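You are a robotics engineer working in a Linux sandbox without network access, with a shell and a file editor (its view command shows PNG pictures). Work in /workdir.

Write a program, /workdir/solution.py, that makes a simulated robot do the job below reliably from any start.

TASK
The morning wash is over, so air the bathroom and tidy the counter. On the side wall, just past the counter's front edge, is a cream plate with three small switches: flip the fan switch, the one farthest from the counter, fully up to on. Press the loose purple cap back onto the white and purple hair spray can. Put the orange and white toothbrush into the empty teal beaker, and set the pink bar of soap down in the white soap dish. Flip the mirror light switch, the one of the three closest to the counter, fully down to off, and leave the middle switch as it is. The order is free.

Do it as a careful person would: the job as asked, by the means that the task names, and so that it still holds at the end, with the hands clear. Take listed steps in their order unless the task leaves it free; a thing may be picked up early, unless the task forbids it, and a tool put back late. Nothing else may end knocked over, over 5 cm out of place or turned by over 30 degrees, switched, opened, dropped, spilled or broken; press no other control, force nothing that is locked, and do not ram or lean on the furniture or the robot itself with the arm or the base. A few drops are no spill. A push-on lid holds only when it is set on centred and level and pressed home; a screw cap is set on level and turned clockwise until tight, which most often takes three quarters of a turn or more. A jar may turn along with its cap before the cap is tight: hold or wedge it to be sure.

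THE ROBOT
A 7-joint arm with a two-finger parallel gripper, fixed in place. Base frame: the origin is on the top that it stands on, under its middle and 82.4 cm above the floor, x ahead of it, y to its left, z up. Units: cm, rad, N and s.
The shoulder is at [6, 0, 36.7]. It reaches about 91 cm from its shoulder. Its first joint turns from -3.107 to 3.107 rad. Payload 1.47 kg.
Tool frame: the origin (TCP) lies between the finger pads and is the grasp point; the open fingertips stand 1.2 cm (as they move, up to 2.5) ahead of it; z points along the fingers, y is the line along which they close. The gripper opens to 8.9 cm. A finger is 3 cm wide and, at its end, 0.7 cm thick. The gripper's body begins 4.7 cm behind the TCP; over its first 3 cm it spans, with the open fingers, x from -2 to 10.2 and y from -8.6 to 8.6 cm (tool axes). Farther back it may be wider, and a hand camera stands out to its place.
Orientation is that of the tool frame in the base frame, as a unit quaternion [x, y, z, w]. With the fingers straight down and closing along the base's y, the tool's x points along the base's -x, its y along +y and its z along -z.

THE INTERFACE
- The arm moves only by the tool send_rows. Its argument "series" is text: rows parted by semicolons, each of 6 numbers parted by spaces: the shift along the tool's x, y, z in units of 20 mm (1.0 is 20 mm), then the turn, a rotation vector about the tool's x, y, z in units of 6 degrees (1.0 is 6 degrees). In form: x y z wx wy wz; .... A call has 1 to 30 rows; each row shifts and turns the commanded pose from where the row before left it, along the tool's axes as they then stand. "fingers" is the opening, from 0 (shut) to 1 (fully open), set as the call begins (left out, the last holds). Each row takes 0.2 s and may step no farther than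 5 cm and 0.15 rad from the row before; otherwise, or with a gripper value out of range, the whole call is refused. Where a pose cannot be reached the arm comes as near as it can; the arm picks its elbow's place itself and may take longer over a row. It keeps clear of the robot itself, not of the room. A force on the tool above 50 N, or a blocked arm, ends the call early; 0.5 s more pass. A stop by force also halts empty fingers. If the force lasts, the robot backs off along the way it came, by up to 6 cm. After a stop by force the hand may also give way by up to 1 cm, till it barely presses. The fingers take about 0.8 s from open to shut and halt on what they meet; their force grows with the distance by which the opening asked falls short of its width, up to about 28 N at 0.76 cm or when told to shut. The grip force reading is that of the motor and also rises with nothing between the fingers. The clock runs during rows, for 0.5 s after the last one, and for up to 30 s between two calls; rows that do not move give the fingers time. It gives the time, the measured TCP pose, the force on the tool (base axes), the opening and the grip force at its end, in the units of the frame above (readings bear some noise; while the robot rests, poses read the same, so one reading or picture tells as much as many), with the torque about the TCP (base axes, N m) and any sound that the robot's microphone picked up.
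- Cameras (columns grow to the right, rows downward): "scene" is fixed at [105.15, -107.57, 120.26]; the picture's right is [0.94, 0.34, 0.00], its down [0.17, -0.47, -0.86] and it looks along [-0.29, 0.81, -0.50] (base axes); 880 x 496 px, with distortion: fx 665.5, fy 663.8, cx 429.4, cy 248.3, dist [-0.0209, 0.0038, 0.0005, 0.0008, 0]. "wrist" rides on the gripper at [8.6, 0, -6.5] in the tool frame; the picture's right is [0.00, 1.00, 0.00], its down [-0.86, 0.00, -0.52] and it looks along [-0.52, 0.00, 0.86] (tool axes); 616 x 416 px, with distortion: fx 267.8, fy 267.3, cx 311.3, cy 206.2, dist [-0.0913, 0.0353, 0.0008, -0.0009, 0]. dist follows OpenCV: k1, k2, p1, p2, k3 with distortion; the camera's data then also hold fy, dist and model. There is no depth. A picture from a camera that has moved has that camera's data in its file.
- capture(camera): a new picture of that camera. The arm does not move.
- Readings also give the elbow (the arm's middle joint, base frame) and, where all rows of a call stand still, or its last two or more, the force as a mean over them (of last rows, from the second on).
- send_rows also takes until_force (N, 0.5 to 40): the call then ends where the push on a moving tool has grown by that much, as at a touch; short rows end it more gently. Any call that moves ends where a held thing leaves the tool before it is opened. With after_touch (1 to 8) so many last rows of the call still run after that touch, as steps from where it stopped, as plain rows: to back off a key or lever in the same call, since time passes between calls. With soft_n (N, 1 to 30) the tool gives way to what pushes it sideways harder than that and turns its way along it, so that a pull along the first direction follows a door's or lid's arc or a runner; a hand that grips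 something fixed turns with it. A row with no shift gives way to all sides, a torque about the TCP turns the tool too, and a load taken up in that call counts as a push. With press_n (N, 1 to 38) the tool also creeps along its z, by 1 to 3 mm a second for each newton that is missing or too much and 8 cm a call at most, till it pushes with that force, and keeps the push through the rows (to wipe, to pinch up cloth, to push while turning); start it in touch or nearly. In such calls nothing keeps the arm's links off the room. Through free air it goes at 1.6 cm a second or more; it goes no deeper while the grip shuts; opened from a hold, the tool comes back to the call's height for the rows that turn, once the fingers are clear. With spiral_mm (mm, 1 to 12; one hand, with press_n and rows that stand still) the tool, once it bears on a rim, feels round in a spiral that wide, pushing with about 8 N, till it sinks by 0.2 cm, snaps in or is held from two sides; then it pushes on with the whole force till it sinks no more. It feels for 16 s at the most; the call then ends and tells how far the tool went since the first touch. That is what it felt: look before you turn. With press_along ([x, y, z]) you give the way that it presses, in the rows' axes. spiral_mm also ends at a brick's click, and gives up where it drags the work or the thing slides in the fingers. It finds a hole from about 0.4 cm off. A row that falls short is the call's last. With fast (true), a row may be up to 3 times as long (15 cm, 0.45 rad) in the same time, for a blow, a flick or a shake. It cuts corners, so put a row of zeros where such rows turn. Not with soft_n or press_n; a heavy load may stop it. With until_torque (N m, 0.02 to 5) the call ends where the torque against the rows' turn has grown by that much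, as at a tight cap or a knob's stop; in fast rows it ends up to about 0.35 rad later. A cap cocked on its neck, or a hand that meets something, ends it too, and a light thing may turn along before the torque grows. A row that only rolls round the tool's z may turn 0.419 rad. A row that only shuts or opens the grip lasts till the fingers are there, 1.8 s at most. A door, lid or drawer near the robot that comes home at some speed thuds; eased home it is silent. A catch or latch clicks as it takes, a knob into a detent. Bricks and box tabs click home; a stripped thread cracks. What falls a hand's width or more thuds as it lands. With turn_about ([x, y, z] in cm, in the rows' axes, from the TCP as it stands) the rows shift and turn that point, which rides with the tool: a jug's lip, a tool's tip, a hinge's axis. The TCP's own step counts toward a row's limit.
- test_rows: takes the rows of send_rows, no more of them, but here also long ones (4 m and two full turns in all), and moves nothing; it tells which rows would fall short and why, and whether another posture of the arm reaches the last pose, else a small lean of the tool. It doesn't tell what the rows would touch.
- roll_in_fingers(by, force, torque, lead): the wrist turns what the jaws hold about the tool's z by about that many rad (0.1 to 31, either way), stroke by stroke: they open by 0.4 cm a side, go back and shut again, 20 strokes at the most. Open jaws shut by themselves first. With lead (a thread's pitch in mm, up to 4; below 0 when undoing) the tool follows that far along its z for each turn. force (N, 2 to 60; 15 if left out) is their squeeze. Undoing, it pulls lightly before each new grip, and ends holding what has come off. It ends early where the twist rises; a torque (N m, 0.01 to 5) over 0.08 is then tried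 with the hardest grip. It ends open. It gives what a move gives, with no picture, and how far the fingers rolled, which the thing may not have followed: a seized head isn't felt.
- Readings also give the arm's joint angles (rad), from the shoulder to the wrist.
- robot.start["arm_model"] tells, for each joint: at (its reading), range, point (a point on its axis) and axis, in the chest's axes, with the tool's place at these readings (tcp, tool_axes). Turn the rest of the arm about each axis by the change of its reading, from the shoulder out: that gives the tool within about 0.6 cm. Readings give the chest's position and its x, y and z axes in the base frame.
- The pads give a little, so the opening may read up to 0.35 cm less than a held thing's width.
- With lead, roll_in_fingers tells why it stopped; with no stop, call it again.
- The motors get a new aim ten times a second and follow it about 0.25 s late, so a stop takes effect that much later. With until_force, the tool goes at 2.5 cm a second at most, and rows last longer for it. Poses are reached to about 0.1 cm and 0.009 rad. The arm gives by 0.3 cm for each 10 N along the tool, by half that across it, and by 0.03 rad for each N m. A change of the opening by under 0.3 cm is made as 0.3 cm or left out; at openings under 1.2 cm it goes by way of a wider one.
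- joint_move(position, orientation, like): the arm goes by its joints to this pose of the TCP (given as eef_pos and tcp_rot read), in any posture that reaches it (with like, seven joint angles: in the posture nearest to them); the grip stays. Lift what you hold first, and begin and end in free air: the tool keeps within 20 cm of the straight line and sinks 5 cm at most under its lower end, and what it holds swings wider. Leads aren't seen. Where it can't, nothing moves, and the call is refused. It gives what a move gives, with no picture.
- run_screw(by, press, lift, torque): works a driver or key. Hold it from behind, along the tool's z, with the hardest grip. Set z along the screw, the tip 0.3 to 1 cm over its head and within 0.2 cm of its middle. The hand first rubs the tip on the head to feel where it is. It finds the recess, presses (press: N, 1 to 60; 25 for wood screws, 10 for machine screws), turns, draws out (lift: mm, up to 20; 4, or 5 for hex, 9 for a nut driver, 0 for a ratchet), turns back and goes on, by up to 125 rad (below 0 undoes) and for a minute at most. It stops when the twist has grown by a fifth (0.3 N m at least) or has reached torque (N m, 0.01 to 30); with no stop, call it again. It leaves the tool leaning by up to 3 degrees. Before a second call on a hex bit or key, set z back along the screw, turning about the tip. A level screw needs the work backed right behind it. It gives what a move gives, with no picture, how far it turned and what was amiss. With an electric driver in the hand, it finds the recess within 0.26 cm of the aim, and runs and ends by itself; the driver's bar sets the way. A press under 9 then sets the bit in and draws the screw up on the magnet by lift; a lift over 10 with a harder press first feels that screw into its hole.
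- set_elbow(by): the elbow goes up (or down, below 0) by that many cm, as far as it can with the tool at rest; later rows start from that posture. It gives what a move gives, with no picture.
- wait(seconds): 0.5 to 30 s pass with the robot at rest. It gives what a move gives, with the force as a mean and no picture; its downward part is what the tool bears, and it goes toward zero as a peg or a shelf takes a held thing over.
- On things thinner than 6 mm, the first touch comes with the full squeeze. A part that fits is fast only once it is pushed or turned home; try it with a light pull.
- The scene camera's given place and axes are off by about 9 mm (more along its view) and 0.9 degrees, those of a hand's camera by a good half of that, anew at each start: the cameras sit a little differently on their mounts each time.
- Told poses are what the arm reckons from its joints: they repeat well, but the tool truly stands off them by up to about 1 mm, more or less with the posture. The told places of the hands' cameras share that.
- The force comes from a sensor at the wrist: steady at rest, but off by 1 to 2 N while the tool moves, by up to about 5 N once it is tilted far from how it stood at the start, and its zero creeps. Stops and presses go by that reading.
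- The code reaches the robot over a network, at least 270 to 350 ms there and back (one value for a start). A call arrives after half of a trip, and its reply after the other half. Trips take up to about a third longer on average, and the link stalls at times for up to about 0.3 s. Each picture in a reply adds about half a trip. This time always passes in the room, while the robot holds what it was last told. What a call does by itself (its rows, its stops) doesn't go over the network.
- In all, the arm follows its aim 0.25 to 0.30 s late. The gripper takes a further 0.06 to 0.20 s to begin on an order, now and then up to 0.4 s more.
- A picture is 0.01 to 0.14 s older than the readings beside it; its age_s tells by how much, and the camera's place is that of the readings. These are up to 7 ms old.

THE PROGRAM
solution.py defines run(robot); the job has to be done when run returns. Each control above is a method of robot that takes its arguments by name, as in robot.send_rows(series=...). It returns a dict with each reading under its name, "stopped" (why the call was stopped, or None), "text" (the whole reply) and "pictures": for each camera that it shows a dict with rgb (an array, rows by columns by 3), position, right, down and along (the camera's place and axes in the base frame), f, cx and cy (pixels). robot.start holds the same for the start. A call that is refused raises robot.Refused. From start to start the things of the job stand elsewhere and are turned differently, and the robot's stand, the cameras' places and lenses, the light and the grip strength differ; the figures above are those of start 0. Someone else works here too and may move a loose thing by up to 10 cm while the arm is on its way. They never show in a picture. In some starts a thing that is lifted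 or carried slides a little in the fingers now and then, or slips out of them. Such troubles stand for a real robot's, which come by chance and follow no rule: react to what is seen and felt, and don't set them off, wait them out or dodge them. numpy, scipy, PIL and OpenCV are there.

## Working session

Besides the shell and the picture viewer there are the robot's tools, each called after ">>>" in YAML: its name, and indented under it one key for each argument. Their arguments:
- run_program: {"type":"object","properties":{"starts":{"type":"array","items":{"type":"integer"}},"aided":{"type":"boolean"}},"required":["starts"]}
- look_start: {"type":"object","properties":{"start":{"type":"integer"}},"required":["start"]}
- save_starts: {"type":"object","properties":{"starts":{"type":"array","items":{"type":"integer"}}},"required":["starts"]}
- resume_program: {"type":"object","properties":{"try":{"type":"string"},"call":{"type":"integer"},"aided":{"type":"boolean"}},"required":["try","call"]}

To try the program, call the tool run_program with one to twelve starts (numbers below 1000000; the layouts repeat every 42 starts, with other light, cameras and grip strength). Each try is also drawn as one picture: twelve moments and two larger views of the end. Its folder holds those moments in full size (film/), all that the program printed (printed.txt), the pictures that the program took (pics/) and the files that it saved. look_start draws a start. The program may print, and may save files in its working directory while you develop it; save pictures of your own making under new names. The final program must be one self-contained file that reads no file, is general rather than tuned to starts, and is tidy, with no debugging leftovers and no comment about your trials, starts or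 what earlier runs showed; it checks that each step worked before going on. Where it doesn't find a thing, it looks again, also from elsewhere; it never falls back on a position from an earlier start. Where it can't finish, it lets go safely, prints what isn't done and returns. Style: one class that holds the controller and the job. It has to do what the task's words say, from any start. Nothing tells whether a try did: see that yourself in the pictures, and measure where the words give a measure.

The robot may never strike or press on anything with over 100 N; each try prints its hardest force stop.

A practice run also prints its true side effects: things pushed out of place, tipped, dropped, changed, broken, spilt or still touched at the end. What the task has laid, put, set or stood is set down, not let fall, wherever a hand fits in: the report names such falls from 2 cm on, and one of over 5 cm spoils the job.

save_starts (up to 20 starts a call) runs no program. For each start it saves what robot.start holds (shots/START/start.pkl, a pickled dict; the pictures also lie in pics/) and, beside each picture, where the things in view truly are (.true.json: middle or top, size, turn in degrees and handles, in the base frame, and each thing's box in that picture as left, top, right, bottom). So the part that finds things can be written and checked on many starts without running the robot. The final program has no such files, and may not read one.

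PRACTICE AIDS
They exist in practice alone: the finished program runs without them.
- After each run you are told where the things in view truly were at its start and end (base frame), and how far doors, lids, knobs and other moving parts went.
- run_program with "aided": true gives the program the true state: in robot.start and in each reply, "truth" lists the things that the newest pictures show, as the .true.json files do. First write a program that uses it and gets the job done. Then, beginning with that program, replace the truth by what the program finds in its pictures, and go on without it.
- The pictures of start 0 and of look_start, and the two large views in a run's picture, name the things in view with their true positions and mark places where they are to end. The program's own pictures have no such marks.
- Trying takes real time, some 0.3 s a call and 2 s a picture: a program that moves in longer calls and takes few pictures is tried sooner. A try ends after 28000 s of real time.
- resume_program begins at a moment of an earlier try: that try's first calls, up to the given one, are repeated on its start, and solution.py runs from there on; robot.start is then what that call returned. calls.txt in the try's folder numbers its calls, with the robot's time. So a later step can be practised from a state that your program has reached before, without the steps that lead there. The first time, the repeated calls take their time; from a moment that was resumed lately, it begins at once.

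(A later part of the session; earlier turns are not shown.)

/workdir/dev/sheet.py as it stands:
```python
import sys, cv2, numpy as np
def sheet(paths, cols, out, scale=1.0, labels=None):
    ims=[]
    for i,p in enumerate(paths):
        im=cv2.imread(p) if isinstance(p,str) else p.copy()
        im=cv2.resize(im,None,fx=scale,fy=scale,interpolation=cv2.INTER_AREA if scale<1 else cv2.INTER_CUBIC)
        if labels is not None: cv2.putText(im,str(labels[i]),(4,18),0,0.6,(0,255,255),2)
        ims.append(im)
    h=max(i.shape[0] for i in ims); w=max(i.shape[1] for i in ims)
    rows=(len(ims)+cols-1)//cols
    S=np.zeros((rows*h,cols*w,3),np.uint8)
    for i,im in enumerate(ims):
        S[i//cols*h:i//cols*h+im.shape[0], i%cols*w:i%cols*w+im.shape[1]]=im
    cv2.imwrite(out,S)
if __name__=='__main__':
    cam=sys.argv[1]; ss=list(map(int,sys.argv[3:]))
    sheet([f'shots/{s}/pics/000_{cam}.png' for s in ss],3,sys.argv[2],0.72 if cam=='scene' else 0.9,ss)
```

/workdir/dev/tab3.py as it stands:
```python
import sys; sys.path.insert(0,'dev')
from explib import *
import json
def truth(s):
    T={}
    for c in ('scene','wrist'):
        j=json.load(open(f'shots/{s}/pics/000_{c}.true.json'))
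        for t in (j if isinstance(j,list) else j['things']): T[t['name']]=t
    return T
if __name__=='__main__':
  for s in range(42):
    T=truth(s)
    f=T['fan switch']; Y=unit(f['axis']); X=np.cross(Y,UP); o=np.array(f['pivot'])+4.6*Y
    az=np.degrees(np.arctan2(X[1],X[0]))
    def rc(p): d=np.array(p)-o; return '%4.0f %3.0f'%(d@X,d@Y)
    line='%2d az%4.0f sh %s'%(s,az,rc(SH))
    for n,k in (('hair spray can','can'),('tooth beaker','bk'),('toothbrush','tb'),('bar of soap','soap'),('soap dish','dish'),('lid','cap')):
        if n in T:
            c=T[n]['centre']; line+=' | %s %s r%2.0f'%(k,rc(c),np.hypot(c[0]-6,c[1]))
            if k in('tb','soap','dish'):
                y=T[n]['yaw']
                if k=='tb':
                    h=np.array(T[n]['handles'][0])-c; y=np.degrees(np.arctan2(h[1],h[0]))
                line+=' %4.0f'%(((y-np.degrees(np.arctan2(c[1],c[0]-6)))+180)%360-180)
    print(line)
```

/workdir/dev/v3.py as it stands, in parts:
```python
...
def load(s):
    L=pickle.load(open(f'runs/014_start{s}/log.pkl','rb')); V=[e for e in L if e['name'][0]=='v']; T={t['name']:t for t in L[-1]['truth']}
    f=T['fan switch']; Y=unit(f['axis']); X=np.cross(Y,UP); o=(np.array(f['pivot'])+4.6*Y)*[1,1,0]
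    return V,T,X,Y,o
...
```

```bash
cd /workdir && cat src/c_arm.py && cat src/d_plan.py
```

```text
class BathroomJob:
    """Holds the robot's controller, what is known of the room, and the steps of the job."""

    def __init__(self, robot):
        self.robot = robot
        self.reading = robot.start
        self.mount_error = np.zeros(6)
        self.room = None
        self.switch_height = None
        self.things = {}
        self.nudged = set()
        self.balked = []
        self.held = None
        self.grip = None

    # ---- The arm ----

    @property
    def tool(self):
        return np.array(self.reading["eef_pos"]), Rotation.from_quat(self.reading["tcp_rot"]).as_matrix()

    @property
    def joints(self):
        return np.array(self.reading["joint angles"])

    @property
    def gap(self):
        return self.reading["opening"]

    def command(self, control, **arguments):
        """Give the robot an order; tells whether it was stopped. Notices a held thing that is gone."""
        try:
            self.reading = getattr(self.robot, control)(**arguments)
        except self.robot.Refused as refusal:
            raise Setback(f"the robot refused a move ({refusal})") from None
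        name = self.held
        if name and not HELD_GAP[name][0] < self.gap < HELD_GAP[name][1]:
            self.held = None
            del self.things[name]
            raise Setback(f"the {name} slipped out of the fingers")
        return bool(self.reading["stopped"])

    def rest(self, seconds=0.5):
        """Let the arm settle; gives the mean force on the tool."""
        self.command("wait", seconds=seconds)
        return np.array(self.reading["ft_force"])

    def set_gap(self, gap):
        self.command("send_rows", series="0 0 0 0 0 0", fingers=float(np.clip(gap / FULL_GAP, 0, 1)))
        self.rest()

    def glide(self, *poses, pace=1.5, touch=None, **options):
        """Go straight through the poses, by pace cm a row; tells whether a force stopped the tool."""
        rows, (p0, R0) = [], self.tool
        for p, R in poses:
            turn = turn_between(R0, R)
            count = max(1, int(np.ceil(max(np.linalg.norm(p - p0) / pace, np.linalg.norm(turn) / 0.07))))
            for i in range(count):
                shift = (R0 @ turned(turn * i / count)).T @ (p - p0) / count
                rows.append(" ".join(f"{v:.4f}" for v in np.r_[shift / 2, turn / count / np.radians(6)]))
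            p0, R0 = p, R
        if touch:
            options["until_force"] = touch
        stopped = any(self.command("send_rows", series="; ".join(rows[i:i + 30]), **options)
                      for i in range(0, len(rows), 30))
        self.rest()
        return stopped

    def is_at(self, pose, slack):
        p, R = self.tool
        return np.linalg.norm(p - pose[0]) < slack and np.linalg.norm(turn_between(R, pose[1])) < slack / 8

    def move(self, *poses, pace=0.5, touch=6):
        """Go through the poses without touching anything, and make sure that the last one is reached."""
        stopped = self.glide(*poses, pace=pace, touch=touch)
        if not stopped and not self.is_at(poses[-1], 0.15) and self.is_at(poses[-1], 2.0):
            stopped = self.glide(poses[-1], pace=pace, touch=touch)
        if stopped or not self.is_at(poses[-1], 0.5):
            self.balked.append(poses[-1])
            raise Setback("the hand met something on its way" if stopped else "the arm fell short of its aim")

    def swing(self, q):
        """Go by the joints to these joint angles."""
        p, R = arm_at(q)[:2]
        if self.command("joint_move", position=p.tolist(), orientation=Rotation.from_matrix(R).as_quat().tolist(),
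                        like=q.tolist()):
            raise Setback("the arm was stopped on its way")

    def moving_balls(self):
        """Balls that fill the hand and what it holds, in the tool frame."""
        balls = [finger_balls(self.gap), hand_balls(self.gap)]
        if self.held:
            load = thing_balls(self.held)
            balls.append(np.c_[self.grip[0] + load[:, :3] @ self.grip[1].T, load[:, 3]])
        return np.vstack(balls)

    def rise(self):
        """Go straight up till the hand and its load are above all that stands on the counter."""
        (p, R), balls = self.tool, self.moving_balls()
        lift = CRUISE - (p[2] + balls[:, :3] @ R[2] - balls[:, 3]).min()
        if lift > 3:
            self.glide(raised(self.tool, 3), pace=0.5, touch=15)
        if lift > 1.5:
            self.glide(raised((p, R), lift))

    def travel(self, goal):
        """Bring the tool, with whatever it holds, to a pose in free air, and the arm into a relaxed posture."""
        end, strain = postures(*stacked([goal]), 121)
        if not np.isfinite(strain[0]):
            raise Setback("a pose is out of reach")
        self.rise()
        self.balked.append(goal)
        for q in self.route(self.joints, end[0]):
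            self.swing(q)
        self.balked.pop()
        self.rest()

    def route(self, start, end):
        """Postures that lead from start to end. The arm lifts and folds on the way as much as it needs to."""
        t = np.linspace(0, 1, 25)[:, None]
        balls, best = self.moving_balls(), (-np.inf, None)
        for lift, fold in sorted(zip(*grid((0, 0.1, 0.2, 0.35, 0.5, 0.8), (0, 0.2, 0.5, -0.3))), key=lambda a: a[0] + abs(a[1])):
            q = start + t * (end - start) + np.sin(np.pi * t) * [0, -lift, 0, fold, 0, 0, 0]
            q = np.clip(q, LIMITS[:, 0], LIMITS[:, 1])
            p, R = arm_at(q)[:2]
            height = (p[:, None, 2] + R[:, 2] @ balls[:, :3].T - balls[:, 3]).min(1)
            room = np.min([self.clearance(p, R, balls, self.others(self.held)), self.arm_clearance(q, {}),
                           height - CRUISE + 5], 0)
            if room.min() > best[0]:
                steps = max(1 + int(abs(end - start).max() / 1.2), 4 if lift or fold else 1)
                best = room.min(), q[np.linspace(0, 24, steps + 1).astype(int)[1:]]
            if room.min() > min(3.0, room[0] - 0.3, room[-1] - 0.3):
                break
        if best[0] < min(0.5, room[0] - 0.3):
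            raise Setback("there is no free way for the arm")
        return best[1]

    # ---- Room to move ----

    def others(self, *names):
        return {name: pose for name, pose in self.things.items() if name not in names}

    def distance(self, points, things):
        """How far points are from the robot's own base, from the fixtures and from the given things."""
        found = [box_distance(points, *STAND), post_distance(points, SHOULDER, 7, 42)]
        if self.room is not None:
            in_room = (points - self.room[0]) @ self.room[1]
            found += [box_distance(in_room, *box) for box in KEEP_OUT]
        for name, (p, R) in things.items():
            length, width, height = SIZE[name]
            if name in ROUND and R[2, 2] > 0.9:
                found.append(post_distance(points, p, width, p[2] + height))
            else:
                found.append(box_distance((points - p) @ R, (-length, -width, 0), (length, width, height)))
        return np.min(found, 0)

    def clearance(self, p, R, balls, things, floor=True):
        """For each pose, the room that balls riding on it have."""
        points = p[:, None] + balls[:, :3] @ R.transpose(0, 2, 1)
        room = self.distance(points, things)
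        return ((np.minimum(room, points[..., 2]) if floor else room) - balls[:, 3]).min(1)

    def arm_clearance(self, q, things):
        """For each posture, the room that wrist and forearm have."""
        elbow, wrist = arm_at(q)[2:]
        forearm = wrist[:, None] + np.linspace(0, 0.6, 4)[:, None] * (elbow - wrist)[:, None]
        return np.minimum(self.distance(forearm, things), forearm[..., 2]).min(1) - 5.5

    def effort(self, poses, gap, things, lift):
        """How hard it is to come straight down to each tool pose from lift above it; inf where it can't be done."""
        room = np.minimum(self.clearance(*poses, hand_balls(gap), things),
                          self.clearance(*poses, finger_balls(gap), things, floor=False))
        cost, ok = np.full(len(room), np.inf), room > 0.4
        if ok.any():
            p, R = picked(poses, ok)
            (low, strain), (high, strain_high) = postures(p, R), postures(p + lift * UP, R)
            room = np.min([room[ok], self.arm_clearance(low, things), self.arm_clearance(high, things)], 0)
            total = (np.maximum(strain, strain_high) + 2 * np.clip(abs(high - low).max(1) - 1.1, 0, 9)
                     + 1.5 * np.clip(2.2 - room, 0, 9) ** 2)
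            for p0, R0 in self.balked:
                total += 5 * (np.linalg.norm((p - p0) * FLAT, axis=1) < 2.5) * ((R * R0).sum((1, 2)) > 2.9)
            cost[ok] = np.where(room > 0.4, total, np.inf)
        return cost

    # ---- Choosing grips and places ----

    @staticmethod
    def holds(name):
        """The tool poses, in the thing's frame, that grip it, and how much each is to be avoided."""
        if name == "cap":
            tilt, height = grid(np.radians(np.arange(-20, 61, 5)), (4.0, 4.7))
            return (np.outer(height, UP), pointing(0 * tilt, tilt)), 0.5 * tilt ** 2 + 0.6 * (height - 4.0)
        if name == "beaker":
            tilt = np.radians(np.arange(-15, 61, 15))
            return (np.outer(9.3 + 0 * tilt, UP), pointing(0 * tilt, tilt)), 0.5 * tilt ** 2
        if name == "soap":
            along, side, tilt = grid((0.0,), (0.0,), np.radians(np.arange(-30, 49, 6)))
            lowest, gap, inset, avoid = 0.55 - 0.4 * abs(tilt), 5.5, 0.9, 1.5 * tilt ** 2
        else:
            along, side, tilt = grid((-5, -2.5, 0, 3, 4, 5), (0, np.pi), np.radians((-30, -20, 0, 20, 30, 40, 50)))
            lowest, gap, inset, avoid = 0.0, 1.0, 0.5, 0.5 * tilt ** 2 + 0.3 * (along == 3)
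        R = pointing(side, tilt)
        # The spot of the pads that is to meet the thing lies toward the corner that hangs lowest.
        spot = np.outer(np.clip(4 * tilt, -1, 1), [inset - 1.5, 0, 0]) + (fingertip(gap) - inset) * UP
        x = along - (R @ spot[..., None])[:, 0, 0]
        return (np.c_[x, 0 * x, lowest + fingertip(gap) * np.cos(tilt) + 1.5 * abs(np.sin(tilt))], R), avoid

    @staticmethod
    def alike(name, pose):
        """The poses that leave a thing looking as it does in this one."""
        yaw = np.arange(0, 2 * np.pi, np.pi / 18 if name in ROUND else 2 * np.pi if name == "brush" else np.pi)
        return np.tile(pose[0], (len(yaw), 1)), pose[1] @ spin(2, yaw)

    @staticmethod
    def nearest_alike(name, pose, wanted):
        """The pose that looks like this one and is turned most nearly as wanted."""
        R = pose[1].T @ wanted
        yaw = np.arctan2(R[1, 0] - R[0, 1], R[0, 0] + R[1, 1])
        yaw = yaw if name in ROUND else 0 if name == "brush" else np.pi * np.round(yaw / np.pi)
        return pose[0], pose[1] @ spin(2, yaw)

    def homes(self, name, things):
        """The poses in which a thing is put away."""
        if name == "cap":
            return self.alike(name, raised(things["can"], CAP_SEAT))
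        if name == "soap":
            return self.alike(name, raised(things["dish"], DISH_FLOOR))
        lean, yaw = grid((-0.2, 0.0, 0.2), np.arange(18) * np.pi / 9)
        R = spin(2, yaw) @ spin(1, lean - np.pi / 2)
        foot = things["beaker"][0] + BEAKER_FLOOR * UP - 4 * R[:, :, 0] * FLAT
        return foot + R @ [SIZE["brush"][0], 0, -0.5], R

    def handling(self, name, things, poses, holds, home=False):
        """How hard it is to take or leave a thing with each of the holds (rows) at each of the poses (columns)."""
        around = {other: pose for other, pose in things.items() if other != name}
        beside = {other: pose for other, pose in around.items() if not home or other != HOME[name]}
        h, i = grid(np.arange(len(holds[0])), np.arange(len(poses[0])))
        tools = compose(picked(poses, i), picked(holds, h))
        cost = self.effort(tools, (RELEASE_GAP if home else APPROACH_GAP)[name], around if name == "brush" else beside,
                           CRUISE - CAP_SEAT * (home and name == "cap"))
        return (cost + 0.5 * (1 + tools[1][:, 2, 2]) ** 2).reshape(len(holds[0]), -1)

    def homing(self, name, things):
        """For each hold, how hard it is to put the thing away with it."""
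        holds, cost = self.holds(name)
        if name == "brush":
            cost = np.where(holds[0][:, 0] + 1.8 * holds[1][:, 0, 2] > 2.2, cost, np.inf)
        ok = np.isfinite(cost)
        cost[ok] += self.handling(name, things, self.homes(name, things), picked(holds, ok), True).min(1)
        return cost

    def picking(self, name, things):
        """For each hold, how hard it is to take the thing with it, and the thing's pose that goes with that."""
        starts = self.alike(name, things[name])
        cost = self.handling(name, things, starts, self.holds(name)[0])
        if self.clearance(*stacked([things[name]]), thing_balls(name), {}, floor=False)[0] < -0.2:
            cost += np.inf
        return cost.min(1), picked(starts, cost.argmin(1))

    def fits(self, name, poses, things):
        """The room that a thing has in each pose on the counter: from the others, and from the counter's edge."""
        around = {other: pose for other, pose in things.items() if other != name}
        from_edge = (poses[0] - self.room[0]) @ self.room[1][:, 1] - COUNTER_EDGE
        return np.minimum(self.clearance(*poses, thing_balls(name), around, floor=False), from_edge - 3.5)

    def free_spots(self, name):
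        """Poses in which a thing could be laid down, at the few most open spots of the counter."""
        x, y = grid(np.arange(-80, -5, 2.0), np.arange(COUNTER_EDGE + 6, 41, 2.0))
        p = self.room[0] + np.c_[x, y, 0 * x] @ self.room[1].T
        radius = np.linalg.norm((p - SHOULDER) * FLAT, axis=1)
        worth = (np.minimum(self.distance(p + UP, self.others(name)), 7) + np.minimum(y - COUNTER_EDGE, 12) / 2
                 + np.minimum(self.distance(p + 9 * UP, self.others(name)), 13) - abs(radius - 48) / 6)
        spots = []
        for _ in range(3):
            spots.append(p[worth.argmax()])
            worth[np.linalg.norm(p - spots[-1], axis=1) < 9] = -np.inf
        i, yaw = grid(np.arange(3), np.arange(18) * np.pi / 9)
        poses = np.array(spots)[i], spin(2, yaw)
        return picked(poses, self.fits(name, poses, self.things) > 1.2)

    def shifts(self, name):
        """The poses to which a thing can be shifted along the counter."""
        start = self.things[name]
        length, angle = grid((5, 8, 12) if name in HOME else (NUDGE,), np.arange(16) * np.pi / 8)
        steps = length[:, None] * spin(2, angle)[:, :, 0]
        R = np.tile(start[1], (len(steps), 1, 1))
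        room = np.min([self.fits(name, (start[0] + share * steps, R), self.things) for share in (0.35, 0.7, 1)], 0)
        ok = room > min(0.6, self.fits(name, stacked([start]), self.things)[0])
        return list(zip(start[0] + steps[ok], R[ok]))

    def pushing(self, name, goal):
        """How hard it is to bring a flat thing to the goal with the shut fingers, and their pose in its frame.

        They go behind the slippery soap, and onto the floor of the dish.
        """
        start, inside = self.things[name], name == "dish"
        way = unit((goal[0] - start[0]) @ start[1])
        behind, yaw, tilt = grid((0.0, -1.2) if inside else np.arange(4.5, 11), np.arange(12) * np.pi / 6,
                                 (0, 0.35, 0.7, -0.35, -0.7))
        R = pointing(np.arctan2(way[1], way[0]) + yaw, tilt)
        p = -behind[:, None] * way - R[:, :, 2] * (fingertip(0) - 0.8)
        p[:, 2] = (DISH_FLOOR if inside else 0.4) + fingertip(0) * np.cos(tilt) + 1.5 * abs(np.sin(tilt))
        cost = 0.1 * abs(behind) + 0.5 * tilt ** 2 + (not inside) * (abs(np.sin(2 * yaw)) + 0.5 * np.cos(yaw) ** 2)
        cost += self.effort(compose(start, (p, R)), 0, self.others(name) if inside else self.things, CRUISE)
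        cost += self.effort(compose(goal, (p + 2 * way * (not inside), R)), 0, self.others(name), CRUISE)
        return cost.min() / 2, picked((p, R), cost.argmin())

    def plan(self, name):
        """The next move toward putting a thing away, as (what to do, to which thing, its pose, the hold, the goal).

        Where the thing or its home is hemmed in, the move only makes room.
        """
        holds, avoid = self.holds(name)
        picking, starts = self.picking(name, self.things)
        homing = self.homing(name, self.things)
        h = (picking + homing).argmin()
        cost, best = picking[h] + homing[h], (self.put_home, name, picked(starts, h), picked(holds, h), None)
        if cost > 6 and np.isfinite(picking.min()) and np.isfinite(homing.min()):
            spots = self.free_spots(name)
            there = self.handling(name, self.things, spots, holds)
            total = (picking + avoid)[:, None] + there + (there + homing[:, None]).min(0) + 1
            if total.size and total.min() < cost:
                h, s = np.unravel_index(total.argmin(), total.shape)
                cost, best = total.min(), (self.lay_down, name, picked(starts, h), picked(holds, h), picked(spots, s))
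        for other in ("soap", "dish") if name == "soap" else ("beaker",):
            if cost < 9 or other in self.nudged or other not in self.things:
                continue
            options = []
            for goal in self.shifts(other):
                things = {**self.things, other: goal}
                after = self.picking(name, things)[0] + (self.homing(name, things) if other == "dish" else homing)
                options.append((after.min() + 0.15 * np.linalg.norm(goal[0] - self.things[other][0]) + 2, goal))
            for after, goal in sorted(options, key=lambda option: option[0])[:12]:
                if after < cost:
                    extra, move = self.shifting(other, goal)
                    if after + extra < cost:
                        cost, best = after + extra, move
        self.note("plan", name, best[0].__name__, best[1], cost)
        if not np.isfinite(cost):
            raise Setback(f"the hand has no room to bring the {name} to the {HOME[name]}")
        return best

    def shifting(self, name, goal):
        """How hard it is to shift a thing along the counter to the goal, and the move that does it."""
        if name not in ROUND:
            cost, hold = self.pushing(name, goal)
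            return cost, (self.push, name, self.things[name], hold, goal)
        holds, avoid = self.holds(name)
        starts, goals = self.alike(name, self.things[name]), self.alike(name, goal)
        cost = avoid[:, None] + sum(self.handling(name, self.things, poses, holds) for poses in (starts, goals))
        h, i = np.unravel_index(cost.argmin(), cost.shape)
        return cost.min() / 2, (self.slide, name, picked(starts, i), picked(holds, h), picked(goals, i))
```

```bash
cd /workdir && cat src/e_job.py && cat dev/stub.py dev/rec.py mk.sh
```

```text
    # ---- Taking and setting down ----

    def check_plan(self, planned):
        """Make sure that no thing stands clearly elsewhere than was planned for."""
        for name, (p, R) in planned.items():
            if name != self.held:
                now = self.nearest_alike(name, self.things[name], R) if name in self.things else None
                if now is None or np.linalg.norm(now[0] - p) > 1.0 or np.linalg.norm(turn_between(R, now[1])) > 0.2:
                    raise Setback(f"the {name} is no longer where it was")

    def come_down(self, name, start, hold):
        """Bring the tool to just over its hold on a thing, looking on the way down. Gives the thing's pose."""
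        planned = dict(self.things)
        self.travel(raised(compose(start, hold), CRUISE))
        for height in (9.0, 4.0, 1.0):
            self.look()
            self.check_plan(planned)
            start = self.nearest_alike(name, self.things[name], start[1])
            p, R = raised(compose(start, hold), height)
            self.move((p * FLAT + self.tool[0][2] * UP, R), (p, R))
        return start

    def touch_down(self, pose, touch=3.0):
        """Go down to a pose, and a little beyond, till something bears the tool. Gives how far over it that was."""
        if self.tool[0][2] < pose[0][2] + 1.4 or not self.glide(raised(pose, 1.2), pace=0.4, touch=touch + 1):
            self.glide(raised(pose, -1.2), pace=0.12, touch=touch)
        return self.tool[0][2] - pose[0][2]

    def take(self, name, start, hold):
        self.set_gap(APPROACH_GAP[name])
        start = self.come_down(name, start, hold)
        if name != "brush":
            self.move(compose(start, hold))
        elif abs(self.note("touch", self.touch_down(compose(start, hold)))) > 0.6:
            raise Setback("the fingers did not get down to the counter beside the brush")
        self.set_gap(0)
        self.note("gap", self.gap)
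        if not HELD_GAP[name][0] < self.gap < HELD_GAP[name][1]:
            self.set_gap(APPROACH_GAP[name])
            raise Setback(f"the fingers missed the {name}")
        self.held = name
        self.grip = compose(invert(self.tool), start)[0] * [1, 0, 1], hold[1].T

    def tool_for(self, goal):
        """The tool's pose that puts the held thing at the goal."""
        return compose(goal, invert(self.grip))

    def let_go(self):
        """Open the fingers a little, leave the thing where it is and rise."""
        name, self.held = self.held, None
        self.things[name] = p, R = compose(self.tool, self.grip)
        self.set_gap(self.gap + {"soap": 1.0, "brush": 2.2}.get(name, 1.6))
        if name == "brush" and R[2, 0] > 0.7:
            p, R = self.tool
            self.glide((p - 4.5 * R[:, 2] + 2 * UP, R), pace=0.5, touch=6)
        self.rise()

    def set_down(self, goal):
        """Carry the held thing to a pose on the bare counter and leave it there."""
        planned = dict(self.things)
        self.travel(raised(self.tool_for(goal), CRUISE))
        for height in (9.0, 3.0):
            self.look()
            self.check_plan(planned)
            self.move(raised(self.tool_for(goal), height))
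        if self.note("down", self.touch_down(self.tool_for(goal))) > 2.5:
            raise Setback(f"the {self.held} met something over the counter")
        self.let_go()

    def free_hand(self):
        """Lay whatever the hand holds on a free spot of the counter."""
        if self.held:
            spots = self.free_spots(self.held)
            cost = self.handling(self.held, self.things, spots, stacked([invert(self.grip)]))[0]
            if not np.isfinite(cost).any():
                raise Setback(f"there is no spot to lay the {self.held} down")
            self.set_down(picked(spots, cost.argmin()))

    # ---- The moves that a plan is made of ----

    def lay_down(self, name, start, hold, goal):
        self.take(name, start, hold)
        self.set_down(goal)

    def slide(self, name, start, hold, goal):
        self.take(name, start, hold)
        self.nudged.add(name)
        self.move(raised(self.tool, 0.5), raised(self.tool_for(goal), 0.5), pace=0.3, touch=10)
        self.touch_down(self.tool_for(goal))
        self.let_go()

    def push(self, name, start, hold, goal):
        self.set_gap(0)
        self.move(compose(self.come_down(name, start, hold), hold))
        if name not in HOME:
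            self.nudged.add(name)
        (p, R), shift = self.tool, goal[0] - start[0]
        slack = self.clearance(*stacked([self.tool]), finger_balls(0), {name: self.things[name]}, floor=False)[0]
        self.glide((p + shift + slack * unit(shift), R), pace=0.4, touch=6)
        self.glide((self.tool[0] - unit(shift), R), pace=0.4, touch=6)
        self.things[name] = goal
        self.rise()
        self.find(name)
        self.note("pushed", self.things[name][0] - goal[0], heading(self.things[name][1]) - heading(goal[1]))

    def put_home(self, name, start, hold, _):
        self.take(name, start, hold)
        for tries_left in (3, 2, 1, 0):
            try:
                goal = self.bring_home(name)
                break
            except Setback as setback:
                self.note("again", str(setback))
                if not self.held or not tries_left:
                    raise
                self.rise()
                self.find(HOME[name])
        if name == "cap":
            self.press_cap(goal)
        self.let_go()

    def bring_home(self, name):
        """Carry the held thing over its home and lower it till the home bears it. Gives its pose there."""
        planned, home = dict(self.things), HOME[name]
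        cost = self.handling(name, self.things, self.homes(name, self.things), stacked([invert(self.grip)]), True)[0]
        if not np.isfinite(cost.min()):
            raise Setback(f"the {name} can't be brought to the {home} as it is held")

        def over_home(height):
            return raised(self.tool_for(picked(self.homes(name, self.things), cost.argmin())), height)

        self.travel(over_home(CRUISE - CAP_SEAT * (name == "cap")))
        for height in {"cap": (4.5,), "soap": (9.0, 4.0), "brush": (11.5,)}[name]:
            self.sight(home)
            self.check_plan(planned)
            self.move(over_home(self.tool[0][2] - over_home(0)[0][2]), over_home(height))
        self.sight(home)
        self.check_plan(planned)
        self.move(over_home(height))
        self.unloaded = self.rest(1.5)[2]
        off = self.note("off", self.touch_down(over_home(0), 2.5))
        if not -0.6 < off < 0.9:
            raise Setback(f"the {name} did not come to rest in its place")
        return picked(self.homes(name, self.things), cost.argmin())

    def press_cap(self, goal):
        """Press the cap home; once it is fast, the can comes along when the cap is lifted a little."""
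        for push in (16, 23, 30):
            self.glide(raised(self.tool, -3), pace=0.15, touch=push)
            self.glide(raised(self.tool, 1.2), pace=0.2)
            weight = self.note("weight", self.unloaded - self.rest(1.5)[2])
            self.touch_down(raised(self.tool, -0.6), 2.5)
            if weight > 0.55:
                return
        raise Setback("the cap did not lock on the can")

    # ---- The switches ----

    def lever_push(self, lever, way):
        """The tool's pose that has the shut fingers' edge on a level with the lever's pivot; None if out of reach."""
        origin, axes = self.room
        spot = origin + axes @ [-1.5, SWITCH_PITCH * lever, self.switch_height]
        yaw, pitch = grid(np.linspace(0, 1, 6), np.linspace(0, 0.32, 5))
        R = pointing(heading(axes) + yaw * wrap(bearing(spot) - heading(axes)), np.pi / 2 - pitch)
        p = spot - R @ [1.5 * way, 0, fingertip(0)]
        corners = np.array([(x, y, fingertip(0)) for x in (-1.5, 1.5) for y in (-0.7, 0.7)])
        room = -((p[:, None] + corners @ R.transpose(0, 2, 1) - origin) @ axes[:, 0]).max(1)
        cost = postures(p + 2 * UP, R, 121)[1] + postures(p - 2 * UP, R, 121)[1] - 4 * room
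        return picked((p, R), cost.argmin()) if np.isfinite(cost.min()) else None

    def push_lever(self, pose, way):
        back = -unit(pose[1][:, 2] * FLAT)
        p, R = raised(pose, -1.9 * way)
        self.set_gap(0)
        self.travel((p + 8 * back, R))
        self.move((p + 2.5 * back, R))
        self.glide((p, R), pace=0.3, touch=8)
        self.glide(raised(pose, 0.3 * way), pace=0.12, touch=8)
        p = self.tool[0] - 0.3 * way * UP
        self.glide((p + 4 * back, R), pace=0.6)
        self.glide((p + 14 * back, R))

    def graze_lever(self, lever, way, aside):
        """Flip a lever that only the outer corner of a fingertip reaches, with the arm at full stretch."""
        origin, axes = self.room
        self.set_gap(5.2)
        corner = np.array([-1.5, self.gap / 2 + 0.6, fingertip(self.gap)])
        off_axis = corner * FLAT
        line = unit((HAND[2] + corner[2]) * UP + unit(off_axis) * (np.linalg.norm(off_axis) - HAND[0]))
        toward = unit((origin + axes @ [-2.05, SWITCH_PITCH * lever + aside, 0] - SHOULDER) * FLAT)

        def stretched(height, distance):
            rise = self.switch_height + way * height - SHOULDER[2]
            ray = toward * np.sqrt(distance ** 2 - rise ** 2) + rise * UP
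            R = frame(ray, UP - axes[:, 1]) @ frame(line, np.array([1.0, 0, 0])).T
            return SHOULDER + ray - R @ corner, R

        self.travel(stretched(-2.0, 86))
        self.glide(*[stretched(-2.0, d) for d in (90, 92, 93, 93.6)], pace=0.6)
        for _ in range(5):
            self.glide(stretched(-2.0, FULL_STRETCH + 0.1), pace=0.07)
            if np.linalg.norm(compose(self.tool, (corner, np.eye(3)))[0] - SHOULDER) > FULL_STRETCH - 0.02:
                break
        self.note("stretch", np.linalg.norm(compose(self.tool, (corner, np.eye(3)))[0] - SHOULDER))
        self.glide(*[stretched(h, FULL_STRETCH + 0.1) for h in np.linspace(-1.9, 0.8, 25)], touch=15)
        self.glide(*[stretched(0.8, d) for d in (93, 90, 84, 76)])

    # ---- The job ----

    def flip(self, lever, way):
        """Flip the lever numbered 1 (nearest the counter) or -1 (farthest from it) up (1) or down (-1)."""
        for aside in (0.6, 0.85, 0.35, 0.6, 1.1, 0.1):
            if self.lever_state(lever) == way:
                return
            pose = self.lever_push(lever, way)
            if pose is None:
                self.graze_lever(lever, way, aside)
            else:
                self.push_lever(pose, way)
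        raise Setback("the lever did not go over")

    def put_away(self, name):
        """Bring a thing to its home, making room first where that is needed."""
        for _ in range(5):
            self.find_missing()
            if self.is_home(name):
                return
            move, *arguments = self.plan(name)
            move(*arguments)
            self.find(name)
        raise Setback(f"the {name} is not in its place")

    def attempt(self, step, *arguments):
        """Do a step, starting it anew after a setback. Tells whether it got done."""
        for _ in range(6):
            try:
                self.free_hand()
                step(*arguments)
                return True
            except Setback as setback:
                self.note("SETBACK", str(setback))
                try:
                    self.rise()
                except Setback:
                    pass
        return False

    def run(self):
        self.survey()
        for step in ((self.flip, 1, -1), (self.flip, -1, 1), (self.put_away, "soap"), (self.put_away, "cap"),
                     (self.put_away, "brush")):
            if not self.attempt(*step):
                print("NOT DONE", step[1:])


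def run(robot):
    BathroomJob(robot).run()

import pickle, traceback
np.set_printoptions(precision=2,suppress=True,linewidth=170)
NAMES={'hair spray can':'can','tooth beaker':'beaker','toothbrush':'brush','bar of soap':'soap','soap dish':'dish','lid':'cap'}
CAM=np.column_stack([[0,1,0],[-np.cos(CAMERA_LEAN),0,-np.sin(CAMERA_LEAN)],[-np.sin(CAMERA_LEAN),0,np.cos(CAMERA_LEAN)]])
class Dev(BathroomJob):
    log=[]; said=[]; T={}; f=open('notes.txt','w')
    def note(s,*a):
        t=' '.join(['%.0f'%s.reading['clock']]+[str(np.round(v,2)) if not isinstance(v,str) else v for v in a])
        s.f.write(t+'\n'); s.f.flush()
        if a[0] in('SETBACK','again') and len(s.said)<4: s.said.append(t); print(t)
        return a[-1]
    def take_truth(s,tr):
        for t in tr:
            k=NAMES.get(t['name'])
            if k=='cap' and abs(t['size'][0]-4.8)>.11: continue
            s.T[t['name']]=t
            if k:
                if k==s.held:
                    e=compose(s.tool,s.grip); c=e[0]+e[1][:,2]*SIZE[k][2]/2; d=s.tool[1].T@(np.array(t['centre'])-c); dt=t['tilt']-np.degrees(np.arccos(e[1][2,2]))
                    if np.linalg.norm(d)>(.25 if k!='brush' else .6) or abs(dt)>3:
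                        s.note('SLID',k,d,dt)
                        if abs(dt)<3: s.grip=(s.grip[0]+d,s.grip[1])
                    continue
                new=(np.array(t['centre'])*FLAT+t['foot_top_z'][0]*UP*(t['foot_top_z'][0]>.5),spin(2,0 if k in ROUND else np.radians(t['yaw'])))
                if k=='brush' and t['centre'][2]>6: new=(np.array(t['centre']),spin(1,-np.pi/2))
                if k in s.things:
                    if np.linalg.norm(new[0]-s.things[k][0])>.6 and t['centre'][2]<8.5: s.note('MOVED',k,new[0]-s.things[k][0],t['tilt'],'tcp dist',np.linalg.norm(s.tool[0]-new[0]))
                    if k=='dish': new=s.nearest_alike(k,new,s.things[k][1])
                elif s.log: s.note('FOUND',k,(new[0]-s.room[0])@s.room[1],t['tilt'])
                s.things[k]=new
    def view(s,cam,yaw,pitch):
        R=pointing(yaw,pitch+CAMERA_LEAN); s.travel((cam-R@CAMERA_PLACE,R)); s.look('survey')
    def survey(s):
        s.take_truth(s.robot.start['truth']); f=s.T['fan switch']; Y=unit(f['axis']); X=np.cross(Y,UP); o=(np.array(f['pivot'])+4.6*Y)*FLAT
        s.room=(o,np.column_stack([X,Y,UP])); s.switch_height=32.6; s.things['cap']=(o-14.6*X+40*Y,np.eye(3)); az=heading(s.room[1])
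        L,Ys=(SHOULDER-o)@s.room[1][:,:2]
        for x,y,z,yaw,pitch in ((L+42,31,42,0,-.5),((L+42-22)/2,42,44,-.9,-.15),(-24,31,44,0,-.05),((L+42-22)/2,20,44,.9,-.15),(-38,20,48,-.45,.85)):
            s.view(o+x*X+y*Y+z*UP,az+yaw,pitch)
    def look(s,name='look'):
        r=s.robot.capture(camera='wrist'); s.take_truth(r['truth'])
        s.log.append(dict(name=name,pic=r['pictures']['wrist'],tool=s.tool,gap=s.gap,held=s.held,grip=s.grip,truth=r['truth'],q=s.reading['joint angles'],t=s.reading['clock'],all=dict(s.T)))
    def find(s,name): s.look('find '+name)
    def find_missing(s):
        if len(s.things)<6:
            r=s.robot.capture(camera='scene'); s.take_truth(r['truth']); s.look('missing')
        if len(s.things)<6: raise Setback('lost')
    def is_home(s,name): return np.linalg.norm((s.things[name][0]-s.things[HOME[name]][0])*FLAT)<4 and s.things[name][0][2]>.5
    def sight(s,name):
        if s.held!='brush':
            p,R=s.tool; s.move((p-5*unit(R[:,0]*FLAT),R))
        s.look('sight '+name)
    def lever_state(s,lever):
        o,A=s.room; spot=o+32.6*UP; d=unit((spot-SHOULDER)*FLAT); D=np.linalg.norm((spot-SHOULDER)*FLAT)
        R=pointing(bearing(spot)+.1*lever,1.75); s.travel((spot-d*max(24,D-72)+7*UP-R@CAMERA_PLACE,R))
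        s.look('lever'); return 1 if s.T['mirror light switch' if lever==1 else 'fan switch']['now']>0 else -1
    def let_go(s,*a): s.look('release'); BathroomJob.let_go(s,*a)
def run(robot):
    j=Dev(Recorder(robot))
    try: j.run()
    finally: pickle.dump(j.log,open('log.pkl','wb'))

class Recorder:
    def __init__(s,robot): s.r=robot; s.start=robot.start; s.Refused=robot.Refused; s.f=open('trace.txt','w'); s.n=0
    def __getattr__(s,name):
        def call(**k):
            import sys
            who='<'.join(f.f_code.co_name for f in [sys._getframe(i) for i in (1,2,3)])
            s.n+=1; r=getattr(s.r,name)(**k); o={a:b for a,b in k.items() if a in('fingers','until_force','press_n','soft_n')}
            if 'eef_pos' in r: s.f.write('%d %.0f %s %s %s p%s q%s F%s g%.2f %s\n'%(s.n,r['clock'],who,name[:4],o or '',np.array(r['eef_pos']),np.array(r['joint angles']),np.array(r['ft_force']),r['opening'],(r['stopped'] or '')[:70]+str(r.get('sound') or '')))
            else: s.f.write('%d %s %s %s\n'%(s.n,who,name,r['text'][:200].replace('\n',' ') if name=='test_rows' else ''))
            s.f.flush(); return r
        return call
#!/bin/bash
cd /workdir; cat src/a_base.py src/c_arm.py src/d_plan.py src/e_job.py dev/rec.py dev/stub.py "$@" > solution.py; python3 -m py_compile solution.py
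```

```bash
cd /workdir && ls dev && cat dev/data.py dev/cal.py dev/logsheet.py && cat dev/tp.py | head -60
```

```text
cal.pkl
cal.py
cal2.pkl
data.py
e1.py
e10.py
e11.py
e12.py
e2.py
e3.py
e4.py
e5.py
e6.py
e7.py
e8.py
e9.py
explib.py
f1.py
f2.py
logsheet.py
map.py
pl.py
pl2.py
rec.py
sheet.py
stub.py
t1.py
tab.py
tab2.py
tab3.py
tp.py
tr.sh
v1.py
v2.py
v3.py
v4.py
v5.py
x1.py
import sys; sys.path.insert(0,'dev')
import pickle,glob,numpy as np,cv2
from sheet import sheet
NAMES={'hair spray can':'can','tooth beaker':'beaker','toothbrush':'brush','bar of soap':'soap','soap dish':'dish','lid':'cap'}
def log(r): return pickle.load(open(f'/workdir/runs/{r}/log.pkl','rb'))
def tru(e,key='truth'): return {NAMES[t['name']]:t for t in (e[key] if key=='truth' else e[key].values()) if t['name'] in NAMES and not (t['name']=='lid' and abs(t['size'][0]-4.8)>.11)}
def proj(p,P):
    K=np.array([[p['f'],0,p['cx']],[0,p['fy'],p['cy']],[0,0,1]]); Q=(np.reshape(P,(-1,3))-p['position'])@np.column_stack([p['right'],p['down'],p['along']])
    return cv2.projectPoints(Q,np.zeros(3),np.zeros(3),K,np.array(p['dist'],float))[0][:,0]
def crop(p,c,r,size=150):
    uv=proj(p,c)[0]; k=r*268/np.linalg.norm(p['position']-c)
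    M=np.array([[2*k/size,0,uv[0]-k],[0,2*k/size,uv[1]-k]]); return cv2.warpAffine(p['rgb'][...,::-1],M,(size,size),flags=cv2.INTER_CUBIC|cv2.WARP_INVERSE_MAP)
import sys; sys.path.insert(0,'dev')
from explib import *
import cv2, itertools
from scipy.optimize import least_squares
np.set_printoptions(precision=2,suppress=True,linewidth=150)
def KD(p): return np.array([[p['f'],0,p['cx']],[0,p['fy'],p['cy']],[0,0,1]]),np.array(p['dist'],float)
def camR(p): return np.column_stack([p['right'],p['down'],p['along']])
def rays(p,uv):
    K,D=KD(p); n=cv2.undistortPointsIter(np.asarray(uv,float).reshape(-1,1,2),K,D,None,None,(3,30,1e-6))[:,0]
    r=np.c_[n,np.ones(len(n))]; return r/np.linalg.norm(r,axis=1)[:,None]
def calib(P,verbose=True):
    sift=cv2.SIFT_create(contrastThreshold=0.012,enable_precise_upscale=True)
    F=[]
    for p in P:
        g=cv2.cvtColor(p['rgb'],cv2.COLOR_RGB2GRAY); k,d=sift.detectAndCompute(g,None)
        F.append((rays(p,[x.pt for x in k]),d))
    I=[];J=[];A=[];B=[]
    for i,j in itertools.combinations(range(len(P)),2):
        for m,n in cv2.BFMatcher().knnMatch(F[i][1],F[j][1],k=2):
            if m.distance<0.8*n.distance: I.append(i);J.append(j);A.append(F[i][0][m.queryIdx]);B.append(F[j][0][m.trainIdx])
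    I,J,A,B=map(np.array,(I,J,A,B))
    Rs=np.array([camR(p) for p in P]); Cs=np.array([p['position'] for p in P])
    def res(x,sel):
        R=Rs@rotv(x[3:]); C=Cs+Rs@x[:3]
        a=np.einsum('nij,nj->ni',R[I[sel]],A[sel]); b=np.einsum('nij,nj->ni',R[J[sel]],B[sel]); t=C[J[sel]]-C[I[sel]]
        return 268*np.einsum('ni,ni->n',np.cross(a,b),t)/np.sqrt((np.cross(a,t)**2).sum(1)+(np.cross(b,t)**2).sum(1))
    x=np.zeros(6); sel=np.linalg.norm(A-B,axis=1)>0.02
    base=sel.copy()
    for th,sc in ((12,2),(3,0.7),(1.5,0.3)):
        sel=base&(abs(res(x,slice(None)))<th)
        r=least_squares(lambda x:np.r_[res(x,sel),x[:3]/2,x[3:]/0.03],x,loss='cauchy',f_scale=sc,x_scale=[1,1,1,.02,.02,.02]); x=r.x
    e=res(x,sel); cov=np.linalg.inv(r.jac.T@r.jac)*np.mean(e**2)
    if verbose: print(len(A),sel.sum(),'rms %.2f'%e.std(),'t',x[:3],'r',np.degrees(x[3:]),'sd',np.sqrt(np.diag(cov))*[1,1,1,57,57,57])
    return x
if __name__=='__main__':
    out={}
    for s in (0,2,9,15,19,29):
        L=pickle.load(open(f'runs/014_start{s}/log.pkl','rb')); V=[e for e in L if e['name'][0]=='v']
        st=pickle.load(open(f'shots/{s}/start.pkl','rb'))
        P=[e['pic'] for e in V]
        t=time.time(); x=calib(P+[st['pictures']['wrist']]); out[s]=x
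        calib(P[:4])
        e=V[0]; p=e['pic']; Rc=e['R'].T@camR(p); tc=e['R'].T@(p['position']-e['p'])
        print('   told mount',tc,np.degrees(Rot.from_matrix(Rc).as_euler('xyz')),'true',tc+Rc@x[:3],np.degrees(Rot.from_matrix(Rc@rotv(x[3:])).as_euler('xyz')))
    pickle.dump(out,open('dev/cal.pkl','wb'))
import sys; sys.path.insert(0,'dev')
import pickle,cv2
from sheet import sheet
L=pickle.load(open(f'runs/{sys.argv[1]}/log.pkl','rb')); a,b=map(int,sys.argv[2:4]); sc=float(sys.argv[4]) if len(sys.argv)>4 else .6
I=list(range(a,min(b,len(L))))
sheet([L[i]['pic']['rgb'][...,::-1] for i in I],int(1900/616/sc),'view/a.png',sc,['%d %s %.0f'%(i,L[i]['name'],L[i]['t']) for i in I]); print(len(L))
import sys,time; sys.path.insert(0,'dev')
exec(''.join(open(f'/workdir/src/{f}.py').read() for f in ('a_base','c_arm','d_plan','e_job')))
from tab3 import truth
np.set_printoptions(precision=2,suppress=True,linewidth=170)
NAMES={'hair spray can':'can','tooth beaker':'beaker','toothbrush':'brush','bar of soap':'soap','soap dish':'dish'}
def job(st):
    class R: start={}
    j=BathroomJob(R); T=truth(st); f=T['fan switch']; Y=unit(f['axis']); X=np.cross(Y,UP); o=(np.array(f['pivot'])+4.6*Y)*FLAT
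    j.room=(o,np.column_stack([X,Y,UP])); j.switch_height=32.6
    for n,k in NAMES.items(): j.things[k]=(np.array(T[n]['centre'])*FLAT,spin(2,np.radians(T[n]['yaw'])))
    j.things['cap']=(o-14.6*X+40*Y,np.eye(3)); j.notes=[]; j.note=lambda *a:j.notes.append(a); return j
def sim(j):
    line=''
    for n in ('soap','cap','brush'):
        line+=' | '+n; t=time.time()
        for _ in range(4):
            try: do,m,s,h,g=j.plan(n)
            except Setback: line+=' NONE'; break
            line+=' %s%.1f'%('' if g is None else do.__name__+':'+m+':',j.notes[-1][-1])
            if g is None:
                j.things[n]=picked(j.homes(n,j.things),0); break
            if do.__name__=='push': line+=str(np.round((g[0]-s[0])@j.room[1][:,:2]))
            j.things[m]=g
            if m!=n: j.nudged.add(m)
        if time.time()-t>4: line+=' (%.0fs)'%(time.time()-t)
    return line
if __name__=='__main__':
  for st in map(int,sys.argv[1:]) if sys.argv[1:] else range(42): print('%2d'%st+sim(job(st)),flush=True)
```

```bash
cd /workdir && python3 - <<'E'
import pickle,sys,numpy as np
sys.path.insert(0,'dev')
import glob
for f in sorted(glob.glob('runs/*/log.pkl')):
    try:
        L=pickle.load(open(f,'rb'))
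        print(f,len(L),end=' | ')
    except Exception as e: print(f,e)
L=pickle.load(open('runs/024_start10/log.pkl','rb'))
print([ (i,e['name'],e['held']) for i,e in enumerate(L)])
for k,t in L[5]['all'].items(): print(k,t)
print({k:v for k,v in L[0]['pic'].items() if k!='rgb'})
E
```

```text
runs/005_start1/log.pkl 10 | runs/006_start1/log.pkl 6 | runs/007_start1/log.pkl 4 | runs/014_start0/log.pkl 8 | runs/014_start15/log.pkl 8 | runs/014_start19/log.pkl 8 | runs/014_start2/log.pkl 8 | runs/014_start29/log.pkl 8 | runs/014_start9/log.pkl 8 | runs/015_start29/log.pkl 6 | runs/016_start29/log.pkl 10 | runs/017_start0/log.pkl 5 | runs/018_start0/log.pkl 28 | runs/018_start15/log.pkl 17 | runs/018_start5/log.pkl 16 | runs/022_start4/log.pkl 2 | runs/023_start0/log.pkl 31 | runs/023_start11/log.pkl 76 | runs/023_start22/log.pkl 36 | runs/024_start10/log.pkl 40 | runs/024_start11/log.pkl 36 | runs/024_start12/log.pkl 17 | runs/024_start14/log.pkl 36 | runs/024_start17/log.pkl 23 | runs/024_start21/log.pkl 17 | runs/024_start22/log.pkl 39 | runs/024_start26/log.pkl 4 | runs/024_start32/log.pkl 32 | runs/024_start36/log.pkl 31 | runs/024_start40/log.pkl 43 | runs/024_start6/log.pkl 38 | [(0, 'survey', None), (1, 'survey', None), (2, 'survey', None), (3, 'survey', None), (4, 'survey', None), (5, 'lever', None), (6, 'lever', None), (7, 'lever', None), (8, 'lever', None), (9, 'look', None), (10, 'look', None), (11, 'look', None), (12, 'find soap', None), (13, 'find soap', None), (14, 'look', None), (15, 'look', None), (16, 'look', None), (17, 'missing', None), (18, 'look', None), (19, 'look', None), (20, 'look', None), (21, 'sight dish', 'soap'), (22, 'sight dish', 'soap'), (23, 'sight dish', 'soap'), (24, 'release', 'soap'), (25, 'find soap', None), (26, 'look', None), (27, 'look',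 None), (28, 'look', None), (29, 'sight can', 'cap'), (30, 'sight can', 'cap'), (31, 'release', 'cap'), (32, 'find cap', None), (33, 'look', None), (34, 'look', None), (35, 'look', None), (36, 'sight beaker', 'brush'), (37, 'sight beaker', 'brush'), (38, 'release', 'brush'), (39, 'find brush', None)]
fan switch {'name': 'fan switch', 'centre': [84.9, 26.0, 32.0], 'handles': [[84.6, 25.7, 31.8]], 'moves': 'turns', 'axis': [-0.71, 0.71, 0.0], 'pivot': [85.7, 26.9, 32.6], 'now': -26.0, 'shut_open': [-26.0, 26.0]}
hair spray can {'name': 'hair spray can', 'centre': [49.0, 55.8, 7.7], 'size': [4.8, 4.8, 15.4], 'yaw': -49.0, 'tilt': 0, 'foot_top_z': [0.0, 15.4]}
toothbrush {'name': 'toothbrush', 'centre': [59.7, 37.0, 0.8], 'size': [19.0, 1.5, 1.7], 'yaw': -145.0, 'tilt': 0, 'foot_top_z': [0.0, 1.7], 'handles': [[62.8, 39.2, 0.4]]}
tooth beaker {'name': 'tooth beaker', 'centre': [35.9, 41.4, 5.0], 'size': [7.4, 7.2, 10.0], 'yaw': 77.0, 'tilt': 0, 'foot_top_z': [0.0, 10.0]}
bar of soap {'name': 'bar of soap', 'centre': [19.7, -2.9, 1.5], 'size': [8.7, 5.7, 3.0], 'yaw': 104.0, 'tilt': 0, 'foot_top_z': [0.0, 3.0]}
soap dish {'name': 'soap dish', 'centre': [39.5, 20.4, 1.2], 'size': [12.5, 9.0, 2.4], 'yaw': -60.0, 'tilt': 0, 'foot_top_z': [0.0, 2.4]}
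mirror light switch {'name': 'mirror light switch', 'centre': [78.4, 32.5, 33.2], 'handles': [[78.1, 32.2, 33.4]], 'moves': 'turns', 'axis': [-0.71, 0.71, 0.0], 'pivot': [79.2, 33.4, 32.6], 'now': 26.0, 'shut_open': [-26.0, 26.0]}
hairbrush {'name': 'hairbrush', 'centre': [16.9, 30.5, 2.0], 'size': [23.4, 6.8, 4.0], 'yaw': 49.0, 'tilt': 3, 'foot_top_z': [-0.2, 4.2], 'handles': [[12.3, 25.1, 0.9]]}
hair dryer {'name': 'hair dryer', 'centre': [4.2, 41.9, 2.6], 'size': [8.0, 21.0, 17.0], 'yaw': -9.0, 'tilt': 95, 'foot_top_z': [-3.7, 8.9]}
dryer nozzle {'name': 'dryer nozzle', 'centre': [3.4, 29.8, 2.8], 'size': [5.4, 6.6, 5.5], 'yaw': -9.0, 'tilt': 95, 'foot_top_z': [-0.6, 6.2]}
lid {'name': 'lid', 'centre': [43.8, 48.1, 2.1], 'size': [4.8, 4.8, 4.3], 'yaw': 45.0, 'tilt': 0, 'foot_top_z': [0.0, 4.3]}
hair dryer plug {'name': 'hair dryer plug', 'centre': [43.8, 65.0, 19.6], 'size': [3.0, 2.3, 4.2], 'yaw': -45.0, 'tilt': 90, 'foot_top_z': [18.5, 20.8]}
hair dryer cord {'name': 'hair dryer cord', 'centre': [24.4, 57.7, 1.8], 'corners': [[23.9, 71.6, 0.3], [-3.0, 52.1, 1.0], [26.4, 43.3, 0.3], [42.2, 63.5, 19.6]], 'top_z': 19.7}
toothbrush head {'name': 'toothbrush head', 'centre': [10.8, 72.6, 20.4], 'size': [1.3, 1.8, 7.6], 'yaw': 45.0, 'tilt': 0, 'foot_top_z': [16.6, 24.2]}
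refill cap {'name': 'refill cap', 'centre': [-9.5, 37.8, 18.9], 'size': [3.4, 3.3, 2.0], 'yaw': 39.0, 'tilt': 0, 'foot_top_z': [17.9, 19.9]}
hair dryer switch {'name': 'hair dryer switch', 'centre': [3.0, 44.9, 2.3], 'handles': [[2.7, 44.5, 2.3]], 'moves': 'slides', 'axis': [0.79, -0.59, 0.16], 'now': -0.0, 'shut_open': [0.0, 3.0]}
toothbrush charger plug {'name': 'toothbrush charger plug', 'centre': [29.7, 79.2, 19.6], 'size': [3.0, 2.3, 4.2], 'yaw': -45.0, 'tilt': 90, 'foot_top_z': [18.5, 20.8]}
ceiling light switch {'name': 'ceiling light switch', 'centre': [81.6, 29.3, 33.2], 'handles': [[81.3, 29.0, 33.4]], 'moves': 'turns', 'axis': [-0.71, 0.71, 0.0], 'pivot': [82.4, 30.1, 32.6], 'now': 26.0, 'shut_open': [-26.0, 26.0]}
{'position': array([36.91, 28.45, 42.05]), 'right': array([ 0.7094, -0.7049, -0.0026]), 'down': array([-0.6169, -0.6226,  0.4815]), 'along': array([-0.3411, -0.34  , -0.8764]), 'f': 267.8, 'cx': 311.3, 'cy': 206.2, 'fy': 267.3, 'dist': array([-0.0913,  0.0353,  0.0008, -0.0009,  0.    ]), 'model': 'radial', 'age_s': 0.036}
```

```bash
cd /workdir && python3 dev/logsheet.py 024_start10 0 12 0.75
```

```text
40
```

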